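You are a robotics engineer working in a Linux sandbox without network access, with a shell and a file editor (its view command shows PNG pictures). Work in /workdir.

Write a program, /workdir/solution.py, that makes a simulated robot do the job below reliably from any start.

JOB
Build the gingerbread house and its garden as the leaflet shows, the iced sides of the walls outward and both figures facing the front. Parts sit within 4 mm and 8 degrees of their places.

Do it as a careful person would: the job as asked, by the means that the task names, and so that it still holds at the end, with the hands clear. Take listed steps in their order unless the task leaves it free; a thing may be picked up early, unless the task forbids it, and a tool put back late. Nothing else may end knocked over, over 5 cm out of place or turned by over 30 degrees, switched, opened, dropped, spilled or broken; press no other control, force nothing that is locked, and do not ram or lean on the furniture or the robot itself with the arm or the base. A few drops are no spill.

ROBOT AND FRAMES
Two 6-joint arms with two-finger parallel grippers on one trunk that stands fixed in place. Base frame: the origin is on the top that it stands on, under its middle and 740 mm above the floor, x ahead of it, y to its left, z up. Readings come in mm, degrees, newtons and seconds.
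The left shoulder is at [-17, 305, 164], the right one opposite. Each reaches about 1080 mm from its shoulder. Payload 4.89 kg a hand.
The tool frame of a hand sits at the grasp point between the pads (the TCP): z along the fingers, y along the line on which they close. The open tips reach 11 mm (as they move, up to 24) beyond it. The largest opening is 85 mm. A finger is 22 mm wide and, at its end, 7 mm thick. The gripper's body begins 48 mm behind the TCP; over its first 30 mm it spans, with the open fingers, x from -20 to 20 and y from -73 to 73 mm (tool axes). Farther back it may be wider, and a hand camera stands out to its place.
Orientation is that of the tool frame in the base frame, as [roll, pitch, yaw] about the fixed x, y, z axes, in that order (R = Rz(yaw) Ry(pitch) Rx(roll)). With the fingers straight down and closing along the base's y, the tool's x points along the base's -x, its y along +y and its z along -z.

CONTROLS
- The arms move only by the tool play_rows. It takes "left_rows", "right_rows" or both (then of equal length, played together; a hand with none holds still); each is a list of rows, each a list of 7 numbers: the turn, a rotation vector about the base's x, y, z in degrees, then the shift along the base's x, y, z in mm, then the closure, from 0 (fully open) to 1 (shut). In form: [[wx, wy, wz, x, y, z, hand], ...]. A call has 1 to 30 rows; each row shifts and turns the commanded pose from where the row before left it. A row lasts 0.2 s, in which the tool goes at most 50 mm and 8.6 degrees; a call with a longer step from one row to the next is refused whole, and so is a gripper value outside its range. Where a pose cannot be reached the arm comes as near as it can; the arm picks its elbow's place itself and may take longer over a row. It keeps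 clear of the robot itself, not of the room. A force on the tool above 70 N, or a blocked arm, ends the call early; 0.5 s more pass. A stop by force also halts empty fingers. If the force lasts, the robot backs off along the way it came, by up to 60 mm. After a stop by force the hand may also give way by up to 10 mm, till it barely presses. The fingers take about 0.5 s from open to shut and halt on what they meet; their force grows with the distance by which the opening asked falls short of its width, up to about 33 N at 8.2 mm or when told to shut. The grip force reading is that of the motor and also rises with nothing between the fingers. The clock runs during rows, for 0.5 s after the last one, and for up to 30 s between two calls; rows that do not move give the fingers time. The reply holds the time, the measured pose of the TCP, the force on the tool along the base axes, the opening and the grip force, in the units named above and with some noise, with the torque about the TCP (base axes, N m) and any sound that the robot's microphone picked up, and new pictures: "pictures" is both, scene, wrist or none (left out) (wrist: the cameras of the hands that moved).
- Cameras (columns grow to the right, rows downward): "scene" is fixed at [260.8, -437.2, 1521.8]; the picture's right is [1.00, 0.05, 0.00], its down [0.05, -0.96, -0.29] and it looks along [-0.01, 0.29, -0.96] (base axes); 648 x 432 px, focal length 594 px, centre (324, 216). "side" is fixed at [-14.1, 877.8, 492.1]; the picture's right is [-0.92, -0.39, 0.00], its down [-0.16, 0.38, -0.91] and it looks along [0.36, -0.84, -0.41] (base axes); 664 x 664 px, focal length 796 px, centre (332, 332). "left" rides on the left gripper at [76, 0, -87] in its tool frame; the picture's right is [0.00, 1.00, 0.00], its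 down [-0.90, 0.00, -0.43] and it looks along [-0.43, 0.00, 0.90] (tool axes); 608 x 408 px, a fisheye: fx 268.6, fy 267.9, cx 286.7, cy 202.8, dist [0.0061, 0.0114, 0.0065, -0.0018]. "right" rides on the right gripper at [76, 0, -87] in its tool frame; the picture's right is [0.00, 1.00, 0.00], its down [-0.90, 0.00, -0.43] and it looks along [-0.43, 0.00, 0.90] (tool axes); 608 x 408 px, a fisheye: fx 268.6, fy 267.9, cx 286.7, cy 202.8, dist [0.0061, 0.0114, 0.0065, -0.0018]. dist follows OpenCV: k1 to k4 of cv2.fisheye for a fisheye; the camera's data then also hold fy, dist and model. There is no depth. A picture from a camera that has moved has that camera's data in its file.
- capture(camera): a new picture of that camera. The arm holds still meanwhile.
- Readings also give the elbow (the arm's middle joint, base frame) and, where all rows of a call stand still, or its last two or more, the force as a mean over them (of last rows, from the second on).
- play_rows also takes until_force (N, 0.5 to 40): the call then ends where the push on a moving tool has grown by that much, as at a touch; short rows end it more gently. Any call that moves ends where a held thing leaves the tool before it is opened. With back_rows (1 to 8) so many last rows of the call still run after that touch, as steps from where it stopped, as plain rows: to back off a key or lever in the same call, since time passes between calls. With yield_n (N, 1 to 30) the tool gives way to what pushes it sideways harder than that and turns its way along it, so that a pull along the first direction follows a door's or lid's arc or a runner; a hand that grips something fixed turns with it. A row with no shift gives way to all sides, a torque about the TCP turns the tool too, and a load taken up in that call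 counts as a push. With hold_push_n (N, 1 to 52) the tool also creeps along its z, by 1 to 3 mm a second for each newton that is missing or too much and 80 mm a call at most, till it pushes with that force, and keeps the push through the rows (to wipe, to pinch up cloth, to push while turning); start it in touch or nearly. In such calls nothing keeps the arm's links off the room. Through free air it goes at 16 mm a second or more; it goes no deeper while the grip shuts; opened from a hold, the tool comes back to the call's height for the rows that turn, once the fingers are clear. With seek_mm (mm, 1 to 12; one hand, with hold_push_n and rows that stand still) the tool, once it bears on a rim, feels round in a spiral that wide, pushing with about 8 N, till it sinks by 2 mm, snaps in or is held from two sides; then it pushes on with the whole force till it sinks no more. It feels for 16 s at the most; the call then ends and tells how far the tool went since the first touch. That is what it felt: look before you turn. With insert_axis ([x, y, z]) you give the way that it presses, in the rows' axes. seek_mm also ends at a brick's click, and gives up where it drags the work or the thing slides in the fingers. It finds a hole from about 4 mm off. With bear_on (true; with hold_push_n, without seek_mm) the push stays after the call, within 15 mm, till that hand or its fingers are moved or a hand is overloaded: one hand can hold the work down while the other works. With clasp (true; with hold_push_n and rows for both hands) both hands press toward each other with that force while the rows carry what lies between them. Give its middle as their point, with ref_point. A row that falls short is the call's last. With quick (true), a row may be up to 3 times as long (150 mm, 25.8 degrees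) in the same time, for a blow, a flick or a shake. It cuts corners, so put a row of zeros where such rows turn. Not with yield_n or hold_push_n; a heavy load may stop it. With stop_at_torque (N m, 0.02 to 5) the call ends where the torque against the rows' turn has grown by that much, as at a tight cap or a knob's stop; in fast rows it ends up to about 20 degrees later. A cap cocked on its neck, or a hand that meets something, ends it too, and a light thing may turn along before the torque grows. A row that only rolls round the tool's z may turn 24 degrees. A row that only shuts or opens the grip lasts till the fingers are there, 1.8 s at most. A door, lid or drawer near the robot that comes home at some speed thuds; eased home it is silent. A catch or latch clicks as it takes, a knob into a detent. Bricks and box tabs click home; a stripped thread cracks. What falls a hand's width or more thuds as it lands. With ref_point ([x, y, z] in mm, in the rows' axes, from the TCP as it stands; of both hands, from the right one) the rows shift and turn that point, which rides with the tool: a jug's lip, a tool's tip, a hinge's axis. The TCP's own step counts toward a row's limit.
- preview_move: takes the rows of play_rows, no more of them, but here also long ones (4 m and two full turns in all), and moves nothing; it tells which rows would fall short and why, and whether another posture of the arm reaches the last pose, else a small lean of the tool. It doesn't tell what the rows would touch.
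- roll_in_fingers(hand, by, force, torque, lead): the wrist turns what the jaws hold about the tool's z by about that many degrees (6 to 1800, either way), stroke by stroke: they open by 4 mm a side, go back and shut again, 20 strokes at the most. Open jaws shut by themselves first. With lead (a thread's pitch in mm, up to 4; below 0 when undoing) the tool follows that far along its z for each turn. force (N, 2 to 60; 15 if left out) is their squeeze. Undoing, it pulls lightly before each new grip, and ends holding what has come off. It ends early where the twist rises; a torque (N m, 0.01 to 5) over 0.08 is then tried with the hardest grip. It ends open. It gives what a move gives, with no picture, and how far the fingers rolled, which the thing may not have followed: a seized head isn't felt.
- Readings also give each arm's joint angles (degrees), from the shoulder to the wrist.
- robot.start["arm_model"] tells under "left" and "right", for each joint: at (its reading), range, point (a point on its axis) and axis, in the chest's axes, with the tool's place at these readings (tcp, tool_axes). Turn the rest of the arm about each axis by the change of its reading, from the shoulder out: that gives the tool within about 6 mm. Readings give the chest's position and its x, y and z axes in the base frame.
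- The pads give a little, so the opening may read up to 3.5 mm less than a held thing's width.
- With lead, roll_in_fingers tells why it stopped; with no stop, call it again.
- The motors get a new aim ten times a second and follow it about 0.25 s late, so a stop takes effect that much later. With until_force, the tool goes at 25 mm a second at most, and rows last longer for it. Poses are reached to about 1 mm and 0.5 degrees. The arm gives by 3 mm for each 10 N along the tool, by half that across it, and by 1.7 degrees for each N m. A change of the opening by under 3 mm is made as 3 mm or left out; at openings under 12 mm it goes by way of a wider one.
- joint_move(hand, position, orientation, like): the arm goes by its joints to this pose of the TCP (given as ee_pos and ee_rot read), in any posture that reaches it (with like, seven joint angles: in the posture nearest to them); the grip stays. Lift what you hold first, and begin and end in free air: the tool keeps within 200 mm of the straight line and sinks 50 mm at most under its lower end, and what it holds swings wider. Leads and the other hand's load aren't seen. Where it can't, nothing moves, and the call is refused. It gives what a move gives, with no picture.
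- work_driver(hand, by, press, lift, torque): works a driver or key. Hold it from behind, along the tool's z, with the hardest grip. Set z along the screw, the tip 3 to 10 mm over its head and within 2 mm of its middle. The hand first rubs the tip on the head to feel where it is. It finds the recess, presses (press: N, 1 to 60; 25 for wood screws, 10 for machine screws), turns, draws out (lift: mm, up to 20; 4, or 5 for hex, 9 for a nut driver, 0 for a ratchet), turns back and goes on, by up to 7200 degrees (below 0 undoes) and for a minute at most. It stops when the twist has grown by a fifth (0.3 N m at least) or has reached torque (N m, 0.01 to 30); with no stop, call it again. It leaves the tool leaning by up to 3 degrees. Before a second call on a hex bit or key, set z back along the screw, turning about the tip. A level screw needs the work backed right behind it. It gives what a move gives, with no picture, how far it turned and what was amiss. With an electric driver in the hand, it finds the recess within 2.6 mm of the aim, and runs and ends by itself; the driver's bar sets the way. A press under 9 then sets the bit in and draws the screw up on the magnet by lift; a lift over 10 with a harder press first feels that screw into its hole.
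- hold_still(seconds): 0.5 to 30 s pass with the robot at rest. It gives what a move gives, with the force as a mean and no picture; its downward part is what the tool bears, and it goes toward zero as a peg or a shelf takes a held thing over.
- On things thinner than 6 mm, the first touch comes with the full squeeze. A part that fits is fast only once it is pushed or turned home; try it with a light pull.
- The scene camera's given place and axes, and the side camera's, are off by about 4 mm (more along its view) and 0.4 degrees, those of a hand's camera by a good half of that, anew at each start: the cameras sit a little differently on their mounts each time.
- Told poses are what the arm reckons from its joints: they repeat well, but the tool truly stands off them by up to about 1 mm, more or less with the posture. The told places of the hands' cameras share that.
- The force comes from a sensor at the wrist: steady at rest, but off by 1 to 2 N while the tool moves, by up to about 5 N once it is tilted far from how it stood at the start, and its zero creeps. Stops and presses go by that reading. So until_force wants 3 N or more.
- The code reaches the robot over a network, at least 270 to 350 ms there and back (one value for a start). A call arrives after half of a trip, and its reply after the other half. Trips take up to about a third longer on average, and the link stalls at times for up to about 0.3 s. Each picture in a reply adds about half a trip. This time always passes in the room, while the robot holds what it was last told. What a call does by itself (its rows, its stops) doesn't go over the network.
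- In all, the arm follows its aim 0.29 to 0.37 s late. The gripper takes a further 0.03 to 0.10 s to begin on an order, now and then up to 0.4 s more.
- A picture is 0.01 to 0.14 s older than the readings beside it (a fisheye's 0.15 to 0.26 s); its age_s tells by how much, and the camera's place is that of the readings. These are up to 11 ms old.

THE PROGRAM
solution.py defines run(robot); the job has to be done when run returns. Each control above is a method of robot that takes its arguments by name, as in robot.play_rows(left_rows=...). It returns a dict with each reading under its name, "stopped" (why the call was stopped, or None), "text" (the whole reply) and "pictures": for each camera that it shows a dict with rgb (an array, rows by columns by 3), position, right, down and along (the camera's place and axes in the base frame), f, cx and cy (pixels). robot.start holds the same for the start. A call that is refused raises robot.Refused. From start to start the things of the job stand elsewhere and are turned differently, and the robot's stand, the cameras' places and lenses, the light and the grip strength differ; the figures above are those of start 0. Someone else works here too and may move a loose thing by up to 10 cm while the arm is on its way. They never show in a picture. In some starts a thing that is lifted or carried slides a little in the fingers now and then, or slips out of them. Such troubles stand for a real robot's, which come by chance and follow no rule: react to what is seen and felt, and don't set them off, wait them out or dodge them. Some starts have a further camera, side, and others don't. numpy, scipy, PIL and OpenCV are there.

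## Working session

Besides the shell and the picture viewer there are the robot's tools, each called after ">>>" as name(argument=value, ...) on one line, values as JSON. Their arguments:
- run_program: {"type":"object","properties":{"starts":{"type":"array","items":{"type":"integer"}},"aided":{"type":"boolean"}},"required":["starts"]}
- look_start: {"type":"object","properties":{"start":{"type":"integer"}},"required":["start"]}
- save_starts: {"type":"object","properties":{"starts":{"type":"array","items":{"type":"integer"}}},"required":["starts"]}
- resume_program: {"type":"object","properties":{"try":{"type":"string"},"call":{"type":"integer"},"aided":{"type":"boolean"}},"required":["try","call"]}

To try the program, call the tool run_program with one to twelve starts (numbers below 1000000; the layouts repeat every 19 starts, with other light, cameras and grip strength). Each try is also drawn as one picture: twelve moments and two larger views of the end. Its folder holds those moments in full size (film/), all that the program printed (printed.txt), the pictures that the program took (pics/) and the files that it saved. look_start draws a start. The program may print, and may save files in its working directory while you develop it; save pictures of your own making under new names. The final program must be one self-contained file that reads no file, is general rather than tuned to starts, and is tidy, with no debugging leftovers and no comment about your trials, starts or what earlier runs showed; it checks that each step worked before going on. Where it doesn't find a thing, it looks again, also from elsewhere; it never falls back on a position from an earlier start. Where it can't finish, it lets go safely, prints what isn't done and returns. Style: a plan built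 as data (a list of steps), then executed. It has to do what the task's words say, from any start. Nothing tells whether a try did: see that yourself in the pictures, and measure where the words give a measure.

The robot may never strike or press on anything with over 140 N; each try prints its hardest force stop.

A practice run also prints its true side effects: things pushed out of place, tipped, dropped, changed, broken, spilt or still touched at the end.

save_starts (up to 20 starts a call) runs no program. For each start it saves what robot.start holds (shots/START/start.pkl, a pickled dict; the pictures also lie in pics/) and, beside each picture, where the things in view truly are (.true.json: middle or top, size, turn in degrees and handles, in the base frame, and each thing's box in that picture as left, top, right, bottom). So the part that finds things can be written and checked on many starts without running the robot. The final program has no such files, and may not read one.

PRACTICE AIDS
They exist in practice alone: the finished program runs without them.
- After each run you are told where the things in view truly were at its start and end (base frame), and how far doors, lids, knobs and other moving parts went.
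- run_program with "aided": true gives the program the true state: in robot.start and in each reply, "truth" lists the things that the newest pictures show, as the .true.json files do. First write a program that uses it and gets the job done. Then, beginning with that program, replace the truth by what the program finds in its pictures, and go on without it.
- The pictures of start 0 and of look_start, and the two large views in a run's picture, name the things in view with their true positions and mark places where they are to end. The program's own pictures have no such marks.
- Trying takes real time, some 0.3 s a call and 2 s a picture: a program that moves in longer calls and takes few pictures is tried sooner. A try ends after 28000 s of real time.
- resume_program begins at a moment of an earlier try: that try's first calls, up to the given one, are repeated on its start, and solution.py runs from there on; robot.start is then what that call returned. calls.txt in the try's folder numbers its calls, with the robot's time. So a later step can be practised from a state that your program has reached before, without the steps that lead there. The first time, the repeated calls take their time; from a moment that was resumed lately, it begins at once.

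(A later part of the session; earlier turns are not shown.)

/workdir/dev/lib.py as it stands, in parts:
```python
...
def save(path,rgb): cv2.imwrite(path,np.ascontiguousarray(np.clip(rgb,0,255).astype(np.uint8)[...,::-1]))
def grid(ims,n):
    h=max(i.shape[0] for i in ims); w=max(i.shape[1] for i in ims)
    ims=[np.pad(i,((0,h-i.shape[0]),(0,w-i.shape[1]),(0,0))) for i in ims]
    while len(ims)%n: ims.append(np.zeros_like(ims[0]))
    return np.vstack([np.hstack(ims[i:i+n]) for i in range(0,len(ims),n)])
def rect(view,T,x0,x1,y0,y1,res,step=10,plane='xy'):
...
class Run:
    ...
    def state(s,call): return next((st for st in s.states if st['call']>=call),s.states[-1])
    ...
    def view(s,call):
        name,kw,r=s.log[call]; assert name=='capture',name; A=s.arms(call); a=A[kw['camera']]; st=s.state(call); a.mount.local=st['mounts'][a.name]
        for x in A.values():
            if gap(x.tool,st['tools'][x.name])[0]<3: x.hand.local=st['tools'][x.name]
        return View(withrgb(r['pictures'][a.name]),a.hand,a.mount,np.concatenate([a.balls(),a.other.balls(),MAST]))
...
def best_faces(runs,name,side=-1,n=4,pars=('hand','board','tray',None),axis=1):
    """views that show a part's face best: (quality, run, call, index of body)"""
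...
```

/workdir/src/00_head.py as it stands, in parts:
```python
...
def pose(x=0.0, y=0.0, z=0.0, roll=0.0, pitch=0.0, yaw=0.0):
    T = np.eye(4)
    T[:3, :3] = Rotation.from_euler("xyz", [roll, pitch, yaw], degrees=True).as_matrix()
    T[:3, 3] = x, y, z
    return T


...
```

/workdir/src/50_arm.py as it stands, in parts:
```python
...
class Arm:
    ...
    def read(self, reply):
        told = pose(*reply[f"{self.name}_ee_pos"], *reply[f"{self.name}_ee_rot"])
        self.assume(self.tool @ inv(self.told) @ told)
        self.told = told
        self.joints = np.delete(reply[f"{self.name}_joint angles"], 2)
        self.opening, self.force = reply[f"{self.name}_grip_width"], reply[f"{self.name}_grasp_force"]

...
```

```bash
cd /workdir; cat src/60_scene.py src/70_work.py
```

```text
# ----------------------------------------------------------------------------
# The scene: what stands where, and how it is found
# ----------------------------------------------------------------------------

HAND_SLOP = (0.35, 0.35, 0.35, 0.08, 0.08, 0.08)
MOUNT_PLAY = (3, 3, 3, 0.2, 0.2, 0.2)
LEVEL_PLAY = (10, 10, 0, 0, 0, 5)
NUDGE = (1.5, 1.5, 0.1, 0.03, 0.03, 0.6)
SURVEY_HEIGHT = 480.0
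SURVEY_SPOTS = [(280, 430, 0), (280, -230, 0), (380, 0, 180), (380, 190, 180)]


def ray_from(azimuth, elevation):
    return -pose(pitch=-elevation, yaw=azimuth)[:3, 0]


SIGHT_RAYS = np.array([ray_from(a, e) for e in (22, 33, 45, 58, 72) for a in range(0, 360, 15)])
VANTAGES = np.array(list(itertools.product(range(len(SIGHT_RAYS)), (190, 225, 270, 320), range(0, 360, 45), (14, 24))))
VANTAGE_TOOLS = np.array([facing(np.zeros(3), SIGHT_RAYS[index], *rest) for index, *rest in VANTAGES])


def part_of(kind, local=None, parent=None):
    return Body(kind.name, kind.shape, local, parent, kind)


class Scene:
    def __init__(self, robot):
        self.bodies = []
        self.arms = left, right = Arm(robot, "left", self.bodies), Arm(robot, "right", self.bodies)
        left.other, right.other = right, left
        self.random = np.random.default_rng(0)
        self.board = Body("board", board_shape())
        self.leaflet = Body("leaflet", leaflet_shape())
        self.trays = {side: Body("tray", tray_shape(side)) for side in (-1, 1)}
        self.parts = []
        for side, tray in self.trays.items():
            racked = {"gable": GABLE, "wall": WALL, "forked": FORKED, "pointed": POINTED, "fence": FENCE,
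                      "figure": SNOWMAN if side > 0 else MAN}
            self.parts += [part_of(racked[name], pose(side * x, y, TRAY_TOP), tray) for name, (x, y, _) in RACKS.items()]
        self.parts += map(part_of, (ROOF, ROOF, STICK, ORANGE_LOLLIPOP, PURPLE_LOLLIPOP))

    def measure(self, views, play, also=(), reaches=(7, 4, 2.5, 1.5)):
        """Fits the bodies in `play`, and the hands with them; the bodies in `also` serve as landmarks."""
        hands = {frame: HAND_SLOP for frame in [*(view.hand for view in views), *(arm.hand for arm in self.arms)]}
        return fit(views, self.bodies, [*play, *also], {**hands, **play}, reaches)

    def overview(self, spread):
        """Pictures of the whole table from above, taken by the hands that are empty."""
        views = []
        for x, y, roll in SURVEY_SPOTS:
            target = self.random.normal([x, y, 0], [spread, spread, 0])
            goal = facing(target, unit(self.random.normal(-UP, spread / 300)), SURVEY_HEIGHT - spread, roll)
            for arm in sorted(self.arms, key=lambda arm: arm.side * (100 - y)):
                displace = spread > 0 or not arm.other.load
                if not arm.load and arm.room(joints_at(arm.side, goal), WIDE_OPEN, alone=displace)[0] > 0:
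                    arm.travel(goal)
                    arm.grip(WIDE_OPEN)
                    views.append(arm.look())
                    arm.grip(AJAR)
                    break
        return views

    def seek(self, views, body):
        """Searches the pictures for the body: first where such a thing is likeliest, then everywhere."""
        area, facing_robot = WORK_AREA.copy(), (-132, -47)
        if body.kind:
            rests = [raised(rest, level) for rest in body.kind.rests for level in (0, TRAY_TOP + 1)]
            return search(views, self.bodies, body, rests, np.multiply(body.kind.play, 1.5))
        if body is self.leaflet:
            area[0, 0] = 300
        elif body is not self.board:
            area[int(body is self.trays[1]), 1] = self.board.world[1, 3]
        likeliest = [] if body is self.board else [(facing_robot, area)]
        return any(search(views, self.bodies, body, [pose()], LEVEL_PLAY, *where)
                   for where in [*likeliest, ((0, 360), WORK_AREA)])

    def survey(self, views):
        """Brings all that isn't in a hand up to date from these pictures. Returns what they don't show."""
        lost = []
        held = [arm.load for arm in self.arms]
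        for body in [self.board, *self.trays.values(), self.leaflet, *self.parts]:
            if body in held or body.chain()[-1] in lost:
                continue
            if body in self.bodies:
                before = body.local
                play = np.multiply(body.kind.play, 0.5) if body.kind else np.multiply(NUDGE, 3)
                missing = fit(views, self.bodies, [body], {body: play})[body].missing
                if missing or body.kind:
                    body.local = before
                if not missing:
                    continue
            newcomers = [other for other in family_of(body, self.parts) if other not in self.bodies]
            self.bodies += newcomers
            if not self.seek(views, body):
                lost.append(body)
                self.bodies[:] = [other for other in self.bodies if other not in newcomers]
                if body is self.board:
                    break
            elif body is self.board:
                mounts = {arm.mount: MOUNT_PLAY for arm in self.arms if arm.mount.local is CAMERA_MOUNT}
                fit(views, self.bodies, [body], {body: np.multiply(NUDGE, 2), **mounts})
        return lost

    def take_stock(self):
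        """Looks the table over, from new places as long as something is not found. Returns the last pictures."""
        unknown = Body("unknown", Shape([block((260, 800), (-700, 700), (0, 275), ROOM)]), pose())
        for spread in (0, 30, 50):
            self.bodies += [] if self.leaflet in self.bodies else [unknown]
            try:
                views = self.overview(spread)
            finally:
                self.bodies[:] = [body for body in self.bodies if body is not unknown]
            lost = self.survey(views) if views else [self.board]
            if not lost:
                break
        for body in lost:
            if not body.kind:
                raise Setback(f"the {body.name} is not to be found")
        return views

    def calibrate(self, views):
        """Finds how the cameras sit on the hands, from close pictures of the board."""
        corners = apply(self.board.world, list(itertools.product((-110, 0, 110), (-80, 0, 80), [RAIL_TOP + 2])))
        for arm in self.arms:
            arm.other.park(joints_at(arm.side, facing(corners.mean(0), -UP, 250, 0)))
            close = []
            for _ in range(3):
                close += self.watch(arm, corners, close)
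            views = views + close
        for _ in range(2):
            things = {body: np.multiply(NUDGE, 2) for body in (self.board, *self.trays.values())}
            hands = {view.hand: HAND_SLOP for view in views}
            fit(views, self.bodies, things, {**things, **hands, **{arm.mount: MOUNT_PLAY for arm in self.arms}})

    def sight(self, points, views, blockers, subject):
        """How much each of the sight rays tells of the points, besides what the given pictures show."""
        middle = points.mean(0)
        toward = unit(middle - 230 * SIGHT_RAYS[:, None] - points).reshape(-1, 3)
        origins = np.tile(points, (len(SIGHT_RAYS), 1)) + 5 * toward
        along = toward @ blockers[:, :3].T - (toward * origins).sum(1)[:, None]
        beside = (blockers[:, :3] ** 2).sum(1) - 2 * origins @ blockers[:, :3].T + (origins ** 2).sum(1)[:, None] - along ** 2
        clear = ~((along > 0) & (along < 200) & (beside < blockers[:, 3] ** 2)).any(1)
        for body in self.bodies:
            if body is not subject:
                clear &= body.shape.cast(apply(inv(body.world), origins), toward @ body.world[:3, :3])[0] > 230
        taken = [unit(middle - view.camera[:3, 3]) for view in views]
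        worth = []
        for ray, seen in zip(SIGHT_RAYS, clear.reshape(len(SIGHT_RAYS), -1)):
            offsets = np.cross(points - middle, ray) * seen[:, None]
            spread = np.linalg.svd(offsets, compute_uv=False) @ [1, 2, 0] * math.sqrt(seen.mean())
            worth.append(spread * min([0.8, *(norm(np.cross(ray, other)) for other in taken)]))
        return np.array(worth) / (max(worth) + 1e-9)

    def watch(self, arm, points, views=(), busy=()):
        """Looks at the points from a new side, clear of the poses that the other hand will be `busy` in.

        Returns a list with the picture, or an empty one if there is no place to look from."""
        tools = VANTAGE_TOOLS.copy()
        tools[:, :3, 3] += points.mean(0)
        joints = joints_at(arm.side, tools)
        index, distance, _, _ = VANTAGES.T
        score = self.sight(points, views, arm.other.balls(), arm.other.load)[index] * (185 / distance) ** 0.7
        score *= (1 - np.abs(joints - arm.joints).max(1) / 1200) * np.interp(joints[:, 0], [50, 90], [1, 0.5])
        order = np.argsort(-score)[:np.count_nonzero(score > 0)]
        others = np.vstack([arm.other.joints, *(joints_at(arm.other.side, tool) for tool in busy)])
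        others = others[~np.isnan(others[:, 0])]

        def free():
            for batch in np.array_split(order, len(order) // 80 + 1):
                batch = batch[arm.room_to_other(joints[batch], others) > TRAVEL_ROOM]
                yield from batch[arm.room(joints[batch]) > TRAVEL_ROOM + 6][:2]

        for choice in itertools.islice(free(), 6):
            if (way := arm.route(joints[choice])) is not None:
                arm.follow(way)
                return [arm.look()]
        return []


# ----------------------------------------------------------------------------
# The work: choosing a grasp, picking a part up and setting it down
# ----------------------------------------------------------------------------

FAR, NEAR = 90.0, 36.0
LIFT, HOVER, RETREAT = 35.0, 22.0, 45.0
PICK_GAP, RELEASE_GAP = 16.0, 9.0
LEAST_ROOM = 0.8
TRIES = 6


def pick_stroke(tools):
    """The poses that a pick passes through, as a stack of stacks."""
    return np.array([tools, *(backed(tools, d) for d in (12, NEAR, FAR)), raised(tools, 15), raised(tools, LIFT)])


def place_stroke(way, holds):
    """The same for setting down along a way. `holds` are tool poses in the part's frame."""
    tools = [point @ holds for point in way]
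    midway = straight(way[-2], way[-1], [0.5])[0] @ holds
    return np.array([*tools[::-1], midway, raised(tools[0], HOVER), *(backed(tools[-1], d) for d in (15, RETREAT))])


class Builder(Scene):
    def holder_of(self, step):
        """The part that sits in the step's place, if one does."""
        return next((part for part in self.bodies if part.kind is step.kind and part.parent is self.board
                     and part.shape.alike(part.local, step.place, 3.5, 7)), None)

    def pending(self):
        return [step for step in PLAN if not self.holder_of(step)]

    def stroke_cost(self, arm, stroke, opening, ignore=()):
        """How much each of the strokes is disliked for its tilt and for want of room; infinite where it won't do."""
        joints = joints_at(arm.side, stroke).reshape(len(stroke), -1, 6)
        room = np.where(np.abs(joints - joints[0]).max((0, 2)) < 60, np.inf, -np.inf)
        beside = np.full((len(PARKS), len(room)), np.inf)
        for stage in joints:
            hopeful = np.flatnonzero(room > LEAST_ROOM)
            for batch in np.array_split(hopeful, len(hopeful) // 200 + 1) if len(hopeful) else ():
                room[batch] = np.minimum(room[batch], arm.room(stage[batch], opening, ignore, alone=True))
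                beside[:, batch] = np.minimum(beside[:, batch], [arm.room_to_other(stage[batch], park) for park in PARKS])
        room = np.minimum(room, beside.max(0) - 4)
        cost = (tilt_of(stroke[0]) / 45) ** 2 + 3 / np.clip(room, LEAST_ROOM, 8)
        return np.where(room > LEAST_ROOM, cost + norm(stroke[0, :, :2, 3] - SHOULDER[:2] * [1, arm.side]) / 600, np.inf)

    def best_turn(self, arm, step, part, hold):
        """The cost and the best of the like ways to turn the part at its place, with the tool at `hold` in its frame."""
        turns = step.kind.shape.symmetries[::len(step.kind.shape.symmetries) // 24 or 1]
        stroke = place_stroke(self.board.world @ step.way, turns @ hold)
        costs = self.stroke_cost(arm, stroke, step.kind.width + RELEASE_GAP, [part])
        return costs.min(), turns[costs.argmin()]

    def best_pick(self, step, parts, shuffle=0.0):
        """The arm, the part and the tool pose that suit the step best, or None."""
        place, picks = self.board.world @ step.place, []
        for part, arm in itertools.product(parts, self.arms):
            grasps = part.kind.grasps_at(part.world)
            holds = np.array([grasp.tool for grasp in grasps])
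            costs = self.stroke_cost(arm, pick_stroke(part.world @ holds), part.kind.width + PICK_GAP)
            costs += [grasp.cost + self.random.uniform(0, shuffle) for grasp in grasps]
            costs += norm(part.world[:3, 3] - place[:3, 3]) / 200
            picks += [(cost + (tilt / 45) ** 2, cost, arm, part, hold)
                      for cost, tilt, hold in zip(costs, tilt_of(place @ holds), holds) if cost < np.inf and tilt < 80]
        options = ((cost + self.best_turn(arm, step, part, hold)[0], arm, part, part.world @ hold)
                   for _, cost, arm, part, hold in sorted(picks, key=lambda pick: pick[0])[:150])
        options = list(itertools.islice((option for option in options if option[0] < np.inf), 20))
        return min(options, key=lambda option: option[0])[1:] if options else None

    def stopovers(self, part):
        """Steps that put the part down in a free place, the nearer ones first."""
        if part.kind.width == THICKNESS:
            places = [tray.world @ pose(side * x, y, TRAY_TOP, yaw=yaw) for side, tray in self.trays.items()
                      for x, y, _ in RACKS.values() for yaw in (0, 180)]
            others, needed = [other for other in self.bodies if other.kind and other is not part], 6
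        else:
            spots = self.random.uniform([250, -480, 0], [560, 620, 360], (300, 3))
            places = [pose(x, y, yaw=yaw) @ part.kind.rests[0] for x, y, yaw in spots]
            others, needed = [other for other in self.bodies if other is not part], 25
        room = room_among(carried(np.array(places), part.kind.shape.balls), others, table=False)
        places = sorted(itertools.compress(places, room > needed), key=lambda T: norm(T[:3, 3] - part.world[:3, 3]))
        return [Step(f"{part.name} aside", part.kind, place, (raised(place, 16), raised(place, -0.5)))
                for place in inv(self.board.world) @ np.reshape(places, (-1, 4, 4))]

    def choose(self, step, shuffle):
        """The step to take, and how to pick for it: this one, or else one that lays the part more handily."""
        built = [self.holder_of(other) for other in PLAN]
        parts = [part for part in self.bodies if part.kind is step.kind and part not in built]
        if pick := self.best_pick(step, parts, shuffle):
            return step, pick
        for part in parts:
            before = part.local, part.parent
            for stopover in self.stopovers(part)[:16]:
                part.local, part.parent = stopover.place, self.board
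                onward = self.best_pick(step, [part])
                part.local, part.parent = before
                if onward and (pick := self.best_pick(stopover, [part], shuffle)):
                    return stopover, pick
        raise Setback(f"there is no way to bring a {step.kind.name} to its place")

    def pick(self, arm, part, goal):
        arm.claim(pick_stroke(goal))
        arm.travel(backed(goal, FAR))
        arm.grip(part.kind.width + PICK_GAP)
        ground = {body: NUDGE for body in (self.board, *self.trays.values())
                  if norm(body.world[:2, 3] - part.world[:2, 3]) < 220}
        views = []
        for _ in range(2):
            views.append(arm.look())
            before, local = part.world, part.local
            if not self.measure(views, {**ground, part: part.kind.play})[part].good:
                part.local = local
                raise Setback(f"the {part.name} is not where it was")
            goal = shifted(goal, (part.world - before)[:3, 3]) if part.kind.round else part.world @ inv(before) @ goal
            if arm.room(joints_at(arm.side, goal), alone=True)[0] < -1:
                raise Setback(f"there is no room to grasp the {part.name}")
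            arm.move(backed(goal, NEAR))
        if arm.feel([goal]):
            raise Setback(f"the fingers met something on their way to the {part.name}")
        arm.take(part)
        arm.move(raised(arm.tool, LIFT), step=12)

    def check_load(self, arm, views, doubt):
        """Measures how the held part sits in the fingers and over the board; in `doubt`, it may have slid far."""
        part, held = arm.load, arm.load.local
        down = unit(arm.tool[2, :3] * [-1, 0, -1])

        def tried(depth, turn):
            part.local = pose(*depth * down, pitch=turn) @ held
            match = fit(views, self.bodies, [part], {part: part.kind.slide}, (9, 6, 4, 2.5, 1.5))[part]
            return match.found - 0.3 * match.expected - 0.1 * (depth + abs(turn)), part.local

        if doubt:
            part.local = max(itertools.starmap(tried, itertools.product((0, 7, 14), (0, -8, 8))), key=lambda r: r[0])[1]
        play = {self.board: NUDGE, part: np.multiply(part.kind.slide, 0.4)}
        matches = self.measure(views, play, self.neighbours(part), (9, 6, 4, 2.5, 1.5))
        if matches[self.board].missing:
            raise Setback("the board is not where it was")
        if matches[part].missing and not doubt:
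            part.local = held
            self.check_load(arm, views, True)
        elif matches[part].missing:
            raise Setback(f"the {part.name} does not sit in the fingers as it did")

    def neighbours(self, part):
        return [other for other in family_of(self.board, self.bodies)[1:]
                if other is not part and norm(other.world[:3, 3] - part.world[:3, 3]) < 130]

    def set_down(self, arm, step):
        part = arm.load
        cost, turn = self.best_turn(arm, step, part, inv(part.local))
        if cost == np.inf:
            raise Setback(f"the {part.name} is held so that it cannot be set down there")

        def tool_for(point):
            return self.board.world @ point @ turn @ inv(part.local)

        stroke = place_stroke(self.board.world @ step.way, turn @ inv(part.local))
        arm.claim(stroke)
        arm.travel(raised(tool_for(step.way[0]), HOVER))
        outline = part.shape.balls[::len(part.shape.balls) // 25 + 1, :3]
        points = np.concatenate([apply(self.board.world @ point, outline) for point in step.way[-2:]])
        views = [arm.look()]
        for _ in range(2 if part.kind.round else 1):
            views += self.watch(arm.other, points, views, stroke)
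        eyes = [arm, arm.other][:len(views)]
        self.check_load(arm, views, True)

        for last, point in zip((raised(step.way[0], HOVER), *step.way), step.way):
            for _ in range(3):
                touched = arm.feel([tool_for(last), tool_for(point)])
                self.check_load(arm, [eye.look() for eye in eyes], touched)
                if part.shape.alike(part.world, self.board.world @ point, 2.2, 3):
                    break
                arm.feel([tool_for(last) @ inv(tool_for(point)) @ arm.tool] if touched else [tool_for(last)], force=8)
            else:
                raise Setback(f"the {part.name} does not go into its place")

        arm.unload().put(self.board.world @ step.place @ turn, self.board)
        arm.grip(part.kind.width + RELEASE_GAP)
        arm.move(backed(arm.tool, RETREAT), step=12)
        play = {self.board: NUDGE, part: part.kind.play}
        if self.measure([eye.look() for eye in eyes], play, self.neighbours(part))[part].missing:
            self.bodies.remove(part)
            raise Setback(f"the {part.name} did not stay in its place")

    def lay_aside(self, arm):
        part = arm.load
        for stopover in self.stopovers(part)[:40]:
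            if self.best_turn(arm, stopover, part, inv(part.local))[0] < np.inf:
                return self.set_down(arm, stopover)
        raise Setback(f"there is no place to put the {part.name} down")

    def carry_out(self, step, tries):
        for arm in self.arms:
            if arm.load and arm.load.kind is step.kind and tries % 3 != 2:
                if self.best_turn(arm, step, arm.load, inv(arm.load.local))[0] < np.inf:
                    return self.set_down(arm, step)
            if arm.load:
                self.lay_aside(arm)
        step, (arm, part, goal) = self.choose(step, shuffle=0.5 * tries)
        self.pick(arm, part, goal)
        self.set_down(arm, step)

    def withdraw(self):
        """Takes the hands out from among the things."""
        for arm in self.arms:
            if arm.room(arm.joints)[0] < TRAVEL_ROOM and arm.tool[2, 3] < 200:
                arm.feel([raised(arm.tool, RETREAT) if arm.load else backed(arm.tool, RETREAT)], force=8)

    def build(self):
        tries, upset = collections.Counter(), False
        while pending := self.pending():
            step = pending[0]
            if tries[step] == TRIES:
                return
            try:
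                if upset:
                    self.withdraw()
                    self.take_stock()
                    upset = False
                else:
                    self.carry_out(step, tries[step])
                    tries[step] += 1
            except Setback as setback:
                print(f"{step.name}: {setback}")
                tries[step] += 1
                upset = True

    def leave(self):
        self.withdraw()
        for arm in self.arms:
            if arm.load:
                self.lay_aside(arm)
        for arm in self.arms:
            arm.park()


def run(robot):
    builder = Builder(robot)
    try:
        for arm in builder.arms:
            arm.move(raised(arm.tool, max(380 - arm.tool[2, 3], 0)))
        builder.calibrate(builder.take_stock())
        builder.build()
        builder.leave()
    except (Setback, robot.Refused) as trouble:
        print(f"Stopped: {trouble}")
    pending = builder.pending()
    print("Not done: " + ", ".join(step.name for step in pending) if pending else "The house and its garden are built.")
```

```bash
cd /workdir; cat dev/rec.py dev/fake.py dev/lib.py dev/c.py dev/d4.py dev/d5.py; ls runs; ls runs/012_start3
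```

```text
import pickle, time, traceback
np.set_printoptions(suppress=True, linewidth=200)
LOGF = None
def show6(T):
    return np.r_[T[:3,3],Rotation.from_matrix(T[:3,:3]).as_euler('xyz',degrees=True)].round(1)
def LOG(*a):
    print(f'[{len(REC.log)-1} p{REC.npic} t{REC.now:.0f}]', *a, file=LOGF, flush=True)
class Recorder:
    def __init__(self, robot):
        self._r = robot; self.Refused = robot.Refused; self.start = robot.start; self.log = [('start', {}, self.strip(robot.start))]; self.wall = {}; self.now = 0; self.npic = 0; self.states = []
    def strip(self, r):
        r = dict(r)
        if 'pictures' in r: r['pictures'] = {c: {k: v for k, v in p.items() if k != 'rgb'} for c, p in r['pictures'].items()}
        return r
    def __getattr__(self, name):
        def call(**kw):
            t = time.time(); r = getattr(self._r, name)(**kw); self.log.append((name, kw, self.strip(r)))
            w = self.wall.setdefault(name, [0, 0]); w[0] += 1; w[1] += time.time() - t
            self.now = r.get('time', self.now); self.npic += len(r.get('pictures', {}))
            h = 'left' if 'left_rows' in kw else 'right'
            if r.get('stopped'): LOG('   stopped:', r['stopped'], r.get(h + '_ft_force'))
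            elif 'until_force' in kw: LOG('   felt', r.get(h + '_ft_force'))
            for line in r.get('text', '').splitlines():
                if 'sound' in line.lower() or 'heard' in line.lower(): LOG('   ', line[:200])
            return r
        return call
def snapshot(self):
    return dict(call=len(REC.log) - 1, bodies=[(b.name, b.world.copy(), b.parent.name if b.parent else None) for b in self.bodies],
                mounts={a.name: a.mount.local for a in self.arms}, tools={a.name: a.tool for a in self.arms})
def _wrap(cls, name, after=None, before=None):
    f = getattr(cls, name, None)
    if f is None: return
    def g(self, *a, **k):
        t = time.process_time(); b = before(self, *a, **k) if before else None
        r = f(self, *a, **k)
        if after: after(self, r, b, time.process_time() - t, *a, **k)
        return r
    setattr(cls, name, g)
def _m0(self, views, play, *a, **k): return {b: b.local for b in play}
def _m1(self, r, b, cpu, views, play, *a, **k):
    LOG('   fit', len(views), '; '.join(f'{x.name} {r[x].share:.2f}/{r[x].expected:.0f} {twist_of(inv(b[x]) @ x.local).round(1) if x in b else ""}' for x in r), f'cpu {cpu:.1f}')
    REC.states.append(snapshot(self))
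_wrap(Scene, 'measure', _m1, _m0)
def _s1(self, r, b, cpu, *a, **k):
    LOG('survey lost', [x.name for x in r], f'cpu {cpu:.0f}'); REC.states.append(snapshot(self))
    for x in self.bodies:
        if not x.parent: LOG('      ', x.name, show6(x.world))
_wrap(Scene, 'survey', _s1)
_wrap(Scene, 'calibrate', lambda self, r, b, cpu, *a: LOG('mounts', [twist_of(inv(CAMERA_MOUNT) @ x.mount.local).round(2) for x in self.arms], 'board', show6(self.board.world)))
_wrap(Builder, 'carry_out', None, lambda self, step, *a: LOG('STEP', step.name, *a))
_wrap(Builder, 'pick', None, lambda self, arm, part, goal: LOG('  pick', arm.name, part.name, show6(part.world), 'tool in part', show6(inv(part.world) @ goal)))
def _d1(self, r, part, cpu, arm, step):
    off = min((twist_of(inv(step.place @ t) @ part.local) for t in part.shape.symmetries), key=lambda w: norm(w[3:]))
    LOG('  placed', step.name, 'off by', off.round(1))
_wrap(Builder, 'set_down', _d1, lambda self, arm, step: arm.load)
_wrap(Arm, 'grip', lambda self, r, b, cpu, opening: opening < 22 and LOG('   grip', round(opening, 2), '->', self.opening, self.force))
def _c1(self, r, b, cpu, arm, views, doubt):
    LOG('   held', 'doubt' if doubt else '', twist_of(arm.load.local @ inv(b)).round(1), 'w', arm.opening, arm.force, 'on board', show6(inv(self.board.world) @ arm.load.world), f'cpu {cpu:.1f}')
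_wrap(Builder, 'check_load', _c1, lambda self, arm, *a: arm.load.local)
_init = Setback.__init__
def _si(self, *a): _init(self, *a); LOG('SETBACK', *a)
Setback.__init__ = _si
_run = run
def run(robot):
    global REC, LOGF
    LOGF = open('log.txt', 'w'); REC = Recorder(robot); t = time.time()
    try:
        _run(REC)
    except Exception:
        print(traceback.format_exc()[-700:]); LOG(traceback.format_exc())
    finally:
        pickle.dump(REC.log, open('rec.pkl', 'wb')); pickle.dump(REC.states, open('states.pkl', 'wb'))
        LOG('wall %.0f cpu %.0f' % (time.time() - t, time.process_time()), {k: (v[0], round(v[1])) for k, v in REC.wall.items()})
# planning-only test: true world = stored survey, vision stubbed
exec(open('/workdir/dev/lib.py').read())
def heading(T): return np.degrees(np.arctan2(T[1,0],T[0,0]))
class Fake:
    class Refused(Exception): pass
    def __init__(s,n):
        s.start=pickle.load(open(f'/workdir/shots/{n}/start.pkl','rb')); s.r=dict(s.start); s.T={h:pose(*s.r[h+'_ee_pos'],*s.r[h+'_ee_rot']) for h in('left','right')}; s.rows=0; s.B=None; s.carry=0; s.high=0
    def play_rows(s,**kw):
        for h,sd in (('left',1),('right',-1)):
            for row in kw.get(h+'_rows',[]):
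                assert norm(row[:3])<8.6 and norm(row[3:6])<50,row
                s.T[h][:3,:3]=Rotation.from_rotvec(row[:3],degrees=True).as_matrix()@s.T[h][:3,:3]; s.T[h][:3,3]+=row[3:6]; s.rows+=1
                s.r[h+'_grip_width']=float(np.interp(row[6],[0,.5,.7,.9,1],[85.2,42.4,25.1,8.9,0])); s.r[h+'_grasp_force']=5.0
                if s.B and s.B.arms[sd<0].load: s.carry+=norm(row[3:6]); s.high=max(s.high,s.T[h][2,3])
            s.r[h+'_ee_pos']=s.T[h][:3,3].copy(); s.r[h+'_ee_rot']=Rotation.from_matrix(s.T[h][:3,:3]).as_euler('xyz',degrees=True); s.r[h+'_joint angles']=np.insert(joints_at(sd,s.T[h])[0],2,0)
        s.rows+=4
        return {**s.r,'stopped':None}
    def capture(s,camera): return s.start
def fit(views,bodies,shown,play,*a,**k): return {b:Match(90,100) for b in shown}
View.depth_of=lambda s,b:None
def fake_survey(self,views):
    if self.board in self.bodies: return []
    S=pickle.load(open(f'/workdir/tmp/surv{N}.pkl','rb')); g=lambda n:[T for m,T in S if m==n]
    self.board.local,=g('board'); self.leaflet.local,=g('leaflet'); self.trays[1].local,self.trays[-1].local=g('tray')
    for p,T in zip(self.parts[-5:],g('roof')+g('stick')+g('lolli')):
        p.local=T
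        if p.kind is ROOF: p.local=pose(*T[:2,3],8,yaw=heading(T))
        if p.kind is STICK: p.local=pose(*T[:2,3],13.7,yaw=heading(T))
        if p.kind.round and T[2,2]<0.7:
            on=T[2,3]>14; p.local=T.copy(); p.local[2,3]=18.5 if on else 10.5
    self.bodies+=[self.board,self.leaflet,*self.trays.values(),*self.parts]; return []
Scene.survey=fake_survey
_pick=Builder.pick; _set=Builder.set_down; _watch=Scene.watch
def pick(self,arm,part,goal):
    F.B=self; F.carry=F.high=0; OUT.append(f'{part.name[:4]}:{arm.name[0].upper()}{tilt_of(goal):.0f}'); _pick(self,arm,part,goal)
def set_down(self,arm,step):
    _set(self,arm,step); OUT[-1]+=f'>{tilt_of(arm.tool):.0f}'+('*' if step not in PLAN else '')+(f'[{F.carry:.0f},{F.high:.0f}]' if VERB or F.carry>700 or F.high>260 else '')
def watch(self,arm,points,*a,**k):
    v=_watch(self,arm,points,*a,**k)
    if not v: OUT.append('(NOVIEW)')
    elif VERB: d=v[0].camera[:3,3]-points.mean(0); OUT.append(f'(d{norm(d):.0f} e{np.degrees(np.arcsin(d[2]/norm(d))):.0f})')
    return v
Builder.pick=pick; Builder.set_down=set_down; Scene.watch=watch
if __name__=='__main__':
  VERB='-v' in sys.argv
  for N in [int(a) for a in sys.argv[1:] if a!='-v']:
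    F=Fake(N); OUT=[]; t=time.time()
    run(F)
    print(N,f'sim {F.rows*.2:.0f}s cpu {time.time()-t:.0f}',*OUT,flush=True)
import sys, json, glob, pickle, os, time
for f in sorted(glob.glob('/workdir/src/*.py')):
    exec(compile(open(f).read(), f, 'exec'))
def loadpic(path):
    d=json.load(open(path[:-4]+'.json')); d['rgb']=cv2.imread(path)[...,::-1].copy(); return d
def pics(run,cam=''):
    return sorted(glob.glob(f'{run}/pics/*{cam}.png'))
def save(path,rgb): cv2.imwrite(path,np.ascontiguousarray(np.clip(rgb,0,255).astype(np.uint8)[...,::-1]))
def grid(ims,n):
    h=max(i.shape[0] for i in ims); w=max(i.shape[1] for i in ims)
    ims=[np.pad(i,((0,h-i.shape[0]),(0,w-i.shape[1]),(0,0))) for i in ims]
    while len(ims)%n: ims.append(np.zeros_like(ims[0]))
    return np.vstack([np.hstack(ims[i:i+n]) for i in range(0,len(ims),n)])
def rect(view,T,x0,x1,y0,y1,res,step=10,plane='xy'):
    u,v=np.meshgrid(np.arange(x0,x1,res),np.arange(y1,y0,-res))
    P=np.stack([u,v,0*u],-1) if plane=='xy' else np.stack([u,0*u,v],-1)
    px=view.project(apply(T,P)).astype(np.float32)
    im=np.clip(cv2.remap(view.rgb,px[...,0],px[...,1],cv2.INTER_CUBIC),0,255).astype(np.uint8)
    if step:
        for x in range(int(np.ceil(x0/step))*step,int(x1),step):
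            a=int(round((x-x0)/res)); cv2.putText(im,str(x),(a-10,12),0,0.33,(0,0,0),1)
            for y in range(int(np.floor(y1/step))*step,int(y0),-step): cv2.circle(im,(a,int(round((y1-y)/res))),1,(255,0,255),-1)
        for y in range(int(np.floor(y1/step))*step,int(y0),-step): cv2.putText(im,str(y),(2,int((y1-y)/res)+4),0,0.33,(0,0,0),1)
    return im
def overlay(view,bodies,show,k=3,crop=True,spacing=3.0,pad=15):
    im=np.clip(cv2.resize(view.rgb,None,fx=k,fy=k,interpolation=cv2.INTER_CUBIC),0,255).astype(np.uint8); allp=[]
    for b in show:
        e=Edges(view,b,bodies,spacing); e.match(1.5); px,_=e.locate(); allp.append(px)
        for p,w,m in zip(px,e.weights,e.misses()):
            q=((p+0.5)*k-0.5)*16
            cv2.circle(im,(int(q[0]),int(q[1])),16,(0,200,0) if w>0 and abs(m)<0.6 else (255,255,0) if w>0 else (255,0,255),-1,cv2.LINE_AA,4)
    allp=np.concatenate(allp)
    if crop and len(allp):
        lo=np.maximum(allp.min(0)-pad,0).astype(int)*k; hi=(allp.max(0)+pad).astype(int)*k; im=im[lo[1]:hi[1],lo[0]:hi[0]]
    return im
def render(view,bodies,s=1):
    h,w=view.rgb.shape[:2]; px=np.stack(np.meshgrid(np.arange(0,w,s),np.arange(0,h,s)),-1).astype(float)
    return view.draw(bodies,px)[0]
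def show6(T): 
    return np.r_[T[:3,3],Rotation.from_matrix(T[:3,:3]).as_euler('xyz',degrees=True)].round(2)
np.set_printoptions(suppress=True,linewidth=200)
def recorded(run):
    """the log of a run, with the pictures put back"""
    log=pickle.load(open(run+'/rec.pkl','rb'))
    for name,kw,r in log[1:]:
        pass
    files=[f for f in pics(run)][len(log[0][2]['pictures']):]; k=0
    for name,kw,r in log[1:]:
        for c,p in r.get('pictures',{}).items():
            assert c in files[k],(c,files[k]); p['file']=files[k]; k+=1
    return log
def withrgb(p): return {**p,'rgb':cv2.imread(p['file'])[...,::-1].copy()}
class _R: pass
def views_of(run,mounts=None):
    log=recorded(run); rb=_R(); rb.start=log[0][2]; L,R=Arm(rb,'left',[]),Arm(rb,'right',[]); L.other,R.other=R,L; A={'left':L,'right':R}; V=[]
    for i,(name,kw,r) in enumerate(log[1:],1):
        if name=='capture':
            a=A[kw['camera']]; v=View(withrgb(r['pictures'][a.name]),a.hand,a.mount,np.concatenate([a.balls(),a.other.balls(),MAST])); v.call=i; V.append(v)
        for a in A.values():
            if a.name+'_ee_pos' in r and a.name+'_rows' in kw: a.read(r)
    return V,A,log
def survey_run(s): return glob.glob(f'/workdir/runs/00[45]_start{s}')[0]
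def fixed_view(p,balls=None):
    u,_,vt=np.linalg.svd(np.array([p['right'],p['down'],p['along']]).T); T=np.eye(4); T[:3,:3]=u@vt; T[:3,3]=p['position']
    return View(p,Body('h',None,T),Body('m',None,np.eye(4)),MAST if balls is None else balls)
def shape_fit(P,make,items,names,reach=2.0,iters=3,extra=None,sigma=1.0):
    """items: (view, body, bodies, make-args)"""
    extra=extra or {}
    for it in range(iters+1):
        cache={}
        for v,b,bodies,arg in items:
            if arg not in cache:
                S=make(P,*arg); shape=Shape(S)
                cache[arg]=shape,np.array([(np.concatenate([t.points[s.edges[:,:2]] for s,t in zip(S,make({**P,n:P[n]+0.01},*arg))])-shape.ends)/0.01 for n in names])
            b.shape=cache[arg][0]
        if it==iters: break
        col={b:len(names)+6*i for i,b in enumerate(extra)}; N=len(names)+6*len(extra); Js=[];rs=[];ws=[]
        for v,b,bodies,arg in items:
            D=cache[arg][1]; e=Edges(v,b,bodies,3.0); e.match(reach); sl=e.slopes()
            d=D[:,e.edge,0]*(1-e.fraction[:,None])+D[:,e.edge,1]*e.fraction[:,None]
            J=np.zeros((len(e.points),N)); J[:,:len(names)]=np.einsum('pnk,nk->np',d,sl[0][1][:,:3])
            for l,j in sl:
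                if l in col: J[:,col[l]:col[l]+6]+=j
            Js.append(J);rs.append(e.misses());ws.append(e.weights)
        J=np.concatenate(Js);r=np.concatenate(rs);w=np.concatenate(ws); x=np.zeros(N)
        sp=np.maximum(np.concatenate([np.ones(len(names))*sigma,*extra.values()]),1e-4)
        for sc in (reach*.8,reach*.5,0.7,0.7):
            ww=w/(1+((r+J@x)/sc)**2)**2
            x=np.linalg.solve(J.T@(J*ww[:,None])+np.diag(sp**-2.),-J.T@(ww*r))
        for i,n in enumerate(names): P[n]+=x[i]
        for b in extra: b.local=b.local@twisted(x[col[b]:col[b]+6])
    print('fit',len(r),(w>0).mean().round(2),np.median(np.abs((r+J@x)[w>0])).round(3),{k:round(float(P[k]),1) for k in names})
def run3_views(idx):
    run='/workdir/runs/003_start17'; log=json.load(open(run+'/log.json')); P=pics(run)[4:]
    M={'left':Body('m',None,CAMERA_MOUNT@pose(2.08,.27,-3,-.14,0,-.14)),'right':Body('m',None,CAMERA_MOUNT@pose(1.87,1.14,3.09,-.11,-.09,.13))}
    def tool(i,h):
        k=h[0].upper(); T=np.eye(4);T[:3,3]=log[i][k][0];T[:3,:3]=log[i][k][1];return T
    V=[]
    for i in idx:
        balls=np.concatenate([carried(tool(i,h)[None],hand_balls(log[i][h[0].upper()][2]))[0] for h in M]); h=log[i]['cam']
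        V.append(View(loadpic(P[i]),Body('h',None,tool(i,h)),M[h],balls))
    return V
SHAPES=None
def state_bodies(st):
    global SHAPES
    if SHAPES is None:
        SHAPES={k.name:k for k in globals().values() if isinstance(k,Kind)}; SHAPES['board']=board_shape(); SHAPES['leaflet']=leaflet_shape(); SHAPES[1]=tray_shape(1); SHAPES[-1]=tray_shape(-1)
    B=[]; nt=0
    for n,T,par in st['bodies']:
        if n=='tray': s=SHAPES[(-1,1)[nt]]; nt+=1
        else: s=SHAPES[n]
        b=Body(n,s.shape,T,None,s) if isinstance(s,Kind) else Body(n,s,T); b.par=par; B.append(b)
    return B
class Run:
    def __init__(s,name):
        s.dir=glob.glob(f'/workdir/runs/{name}')[0]; s.log=recorded(s.dir); s.states=pickle.load(open(s.dir+'/states.pkl','rb'))
    def state(s,call): return next((st for st in s.states if st['call']>=call),s.states[-1])
    def arms(s,call):
        rb=_R(); rb.start=s.log[0][2]; L,R=Arm(rb,'left',[]),Arm(rb,'right',[]); L.other,R.other=R,L; A={'left':L,'right':R}
        for name,kw,r in s.log[1:call+1]:
            for a in A.values():
                if a.name+'_ee_pos' in r and a.name+'_rows' in kw: a.read(r)
        return A
    def view(s,call):
        name,kw,r=s.log[call]; assert name=='capture',name; A=s.arms(call); a=A[kw['camera']]; st=s.state(call); a.mount.local=st['mounts'][a.name]
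        for x in A.values():
            if gap(x.tool,st['tools'][x.name])[0]<3: x.hand.local=st['tools'][x.name]
        return View(withrgb(r['pictures'][a.name]),a.hand,a.mount,np.concatenate([a.balls(),a.other.balls(),MAST]))
    def show(s,call,names,k=3,pad=15,near=None):
        v=s.view(call); B=state_bodies(s.state(call)); bd=next(b for b in B if b.name=='board')
        sel=[b for b in B if any(n in b.name for n in names) and (b.par in('hand','board') or b.name=='board' or near=='all')]
        return overlay(v,B,sel,k=k,pad=pad)
    def calls(s,a,b):
        for i in range(a,b+1):
            name,kw,r=s.log[i]
            if name=='capture': print(i,'capture',kw['camera'],r['pictures'][kw['camera']]['file'][-14:]); continue
            for h in('left','right'):
                if h+'_rows' in kw: print(i,h,len(kw[h+'_rows']),'t',r['time'],r[h+'_ee_pos'],r[h+'_ee_rot'],'w',r[h+'_grip_width'],'F',r[h+'_ft_force'],{k:v for k,v in kw.items() if 'rows' not in k} or '',(r['stopped'] or '')[:30])
def row_tools(T,rows):
    out=[]; T=T.copy()
    for row in rows:
        T=T.copy(); T[:3,:3]=Rotation.from_rotvec(row[:3],degrees=True).as_matrix()@T[:3,:3]; T[:3,3]+=row[3:6]; out.append(T)
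    return np.array(out)
def best_faces(runs,name,side=-1,n=4,pars=('hand','board','tray',None),axis=1):
    """views that show a part's face best: (quality, run, call, index of body)"""
    out=[]
    for R in runs:
        for c,(nm,kw,r) in enumerate(R.log):
            if nm!='capture': continue
            st=R.state(c)
            if st['call']-c>3 or st['call']<c: continue
            p=r['pictures'][kw['camera']]; eye=np.array(p['position'])
            for k,(bn,T,par) in enumerate(st['bodies']):
                if bn==name and par in pars:
                    d=eye-apply(T,[0,0,30] if axis==1 else [0,0,0]); 
                    if unit(-d)@p['along']>0.8: out.append((side*unit(d)@T[:3,axis]/norm(d)**2*1e4,R,c,k))
    return sorted(out,key=lambda o:-o[0])[:n]
def items_for(runs,name,limit={},pars=('board','tray'),dist=270,nominal=True,every=1,play=(0.6,0.3,0.2,0.3,0.1,0.3)):
    items=[]; extra={}
    for R in runs:
        shared={}
        for c,(nm,kw,r) in enumerate(R.log):
            if nm!='capture' or c>limit.get(R.dir.split('/')[-1],1e9): continue
            st=R.state(c)
            if st['call']-c>3 or st['call']<c: continue
            p=r['pictures'][kw['camera']]; eye=np.array(p['position']); v=None
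            for k,(bn,T,par) in enumerate(st['bodies']):
                d=apply(T,[0,0,20])-eye
                if bn==name and par in pars and norm(d)<dist and unit(d)@p['along']>0.6:
                    if v is None:
                        v=R.view(c); B=state_bodies(st); G=[b for b in B if b.name in('board','tray') and norm(b.world[:2,3]-T[:2,3])<200]
                        if G: fit([v],B,G,{v.hand:HAND_SLOP})
                    b=B[k]
                    if par=='board':
                        bd=next(x for x in B if x.name=='board'); s=min((s for s in PLAN if s.kind.name==name),key=lambda s:norm((bd.world@s.place)[:3,3]-T[:3,3]))
                        if nominal: b.local=bd.world@s.place
                    items.append((v,b,B,())); extra[b]=play
    items=items[::every]
    return items,{it[1]:extra[it[1]] for it in items}
exec(open('/workdir/dev/lib.py').read())
R=Run(sys.argv[1])
def heldtruth(i,h):
    r=R.log[i][2]; A=R.arms(i)[h]
    t=min(r.get('truth',[]),key=lambda t:norm(np.array(t.get('centre',t.get('middle')))-A.told[:3,3]),default=None)
    if t: return t['name'][-12:],apply(inv(A.told),t.get('centre',t.get('middle'))).round(1),{k:t[k] for k in('yaw','tilt') if k in t}
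for a,b in zip(sys.argv[3::2],sys.argv[4::2]):
    h=sys.argv[2]
    for i in range(int(a),int(b)+1):
        name,kw,r=R.log[i]
        if name=='capture': print(i,'cap',kw['camera'],r['pictures'][kw['camera']]['file'][-14:],heldtruth(i,h)); continue
        if h+'_rows' in kw:
            rows=np.array(kw[h+'_rows']); print(i,len(rows),'t',r['time'],np.round(r[h+'_ee_pos']),np.round(r[h+'_ee_rot']),'w',r[h+'_grip_width'],r[h+'_grasp_force'],'F',r[h+'_ft_force'],'vmax',norm(rows[:,3:6]).max().round(),norm(rows[:,:3]).max().round(),(r['stopped'] or '')[11:60])
    print()
exec(open('/workdir/dev/lib.py').read())
runs=[Run(n) for n in('012_start11','012_start17','012_start12','012_start3')]
ims=[]
for name,side,n in (('forked tree half',-1,1),('forked tree half',1,1),('pointed tree half',-1,1),('pointed tree half',1,1)):
    for q,R,c,k in best_faces(runs,name,side,n,pars=('hand',)):
        v=R.view(c); T=R.state(c)['bodies'][k][1]; print(name,R.dir[-7:],c,round(q,2),R.state(c)['bodies'][k][2])
        ims.append(rect(v,T@pose(y=3.5*side),-33,33,-4,80,0.2,10,'xz'))
im2=[]
for name,side,n in (('forked tree half',-1,1),('pointed tree half',-1,1),('gingerbread man',-1,1)):
    for q,R,c,k in best_faces(runs,name,side,n,pars=('board',)):
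        v=R.view(c); T=R.state(c)['bodies'][k][1]; print(name,R.dir[-7:],c,round(q,2),R.state(c)['bodies'][k][2])
        ims.append(rect(v,T@pose(y=3.5*side),-33,33,-4,80,0.2,10,'xz'))
for q,R,c,k in best_faces(runs,'fence',-1,1)+best_faces(runs,'fence',1,1):
        v=R.view(c); T=R.state(c)['bodies'][k][1]; print('fence',R.dir[-7:],c,round(q,2))
        im2.append(rect(v,T@pose(y=3.5*(-1,1)[len(im2)]),-41,41,-4,46,0.25,10,'xz'))
ims.append(np.vstack(im2))
save('/workdir/tmp/a.png',grid(ims,4))
exec(open('/workdir/dev/lib.py').read())
runs=[Run(n) for n in('012_start11','012_start17','012_start12','012_start3')]
ims=[]
def closeups(name,pars,n,box,res):
    out=[]
    for R in runs:
        for c,(nm,kw,r) in enumerate(R.log):
            if nm!='capture': continue
            st=R.state(c)
            if not 0<=st['call']-c<=3: continue
            p=r['pictures'][kw['camera']]; eye=np.array(p['position'])
            for k,(bn,T,par) in enumerate(st['bodies']):
                if name in bn and par in pars and unit(T[:3,3]-eye)@p['along']>0.75: out.append((norm(T[:3,3]-eye),R,c,k))
    out=sorted(out,key=lambda o:o[0]); res_=[]
    for d,R,c,k in out[:n*2:2]:
        v=R.view(c); B=state_bodies(R.state(c)); im=overlay(v,B,[B[k]],k=3,pad=25); s=min(1,330/max(im.shape[:2])); print(name,R.dir[-7:],c,round(d)); res_.append(cv2.resize(im,None,fx=s,fy=s,interpolation=cv2.INTER_AREA))
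    return res_
ims+=closeups('stick',('hand',),2,0,0)+closeups('stick',('board',),2,0,0)
R=runs[0]
for c in (544,546,549,551,552,554,555,558,559,572,575,577,579,580,583,584):
    if R.log[c][0]=='capture' and len(ims)<16:
        v=R.view(c); B=state_bodies(R.state(c)); b=[x for x in B if ('orange' if c<560 else 'purple') in x.name][0]; px=v.project(apply(b.world,[0,0,-20]))
        im=overlay(v,B,[b],k=3,crop=False); x,y=np.clip((px*3).astype(int)-165,0,None); ims.append(im[y:y+330,x:x+330]); print(c,R.log[c][1],end=' ')
save('/workdir/tmp/a.png',grid(ims,4))
002_start2
003_start17
004_start0
004_start1
004_start2
004_start3
004_start4
004_start5
004_start6
004_start7
004_start8
004_start9
005_start10
005_start11
005_start12
005_start13
005_start14
005_start15
005_start16
005_start17
005_start18
006_start0
007_start0
007_start11
007_start2
008_start0
009_start2
010_start0
011_start0
012_start11
012_start12
012_start17
012_start3
calls.txt
film
film.png
log.txt
pics
printed.txt
rec.pkl
solution.py
states.pkl
```

View /workdir/start0/pics/000_scene.png

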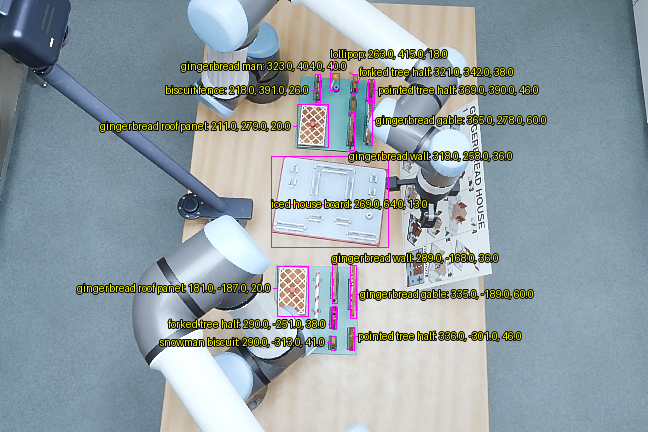

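```bash
cd /workdir; export OMP_NUM_THREADS=1; cat > dev/d6.py <<'E'
exec(open('/workdir/dev/lib.py').read())
runs=[Run(n) for n in('012_start11','012_start17','012_start12','012_start3')]
ims=[]
for name in ('gingerbread man','snowman'):
  for side,pars in ((-1,('hand',)),(-1,('board','tray')),(1,('hand','board','tray'))):
    for q,R,c,k in best_faces(runs,name,side,1+(side<0 and pars==('hand',)),pars=pars):
        v=R.view(c); T=R.state(c)['bodies'][k][1]; print(name,R.dir[-7:],c,round(q,2),R.state(c)['bodies'][k][2])
        ims.append(rect(v,T@pose(y=3.5*side),-28,28,-4,72,0.18,10,'xz'))
save('/workdir/tmp/a.png',grid(ims,4))
E
python3 dev/d6.py
```

```text
gingerbread man start17 450 0.22 hand
gingerbread man start17 476 0.21 hand
gingerbread man start11 505 0.17 board
gingerbread man start17 422 0.26 hand
snowman start11 528 0.01 hand
snowman start11 521 0.0 hand
snowman start11 575 0.13 board
snowman start11 523 0.11 hand
```

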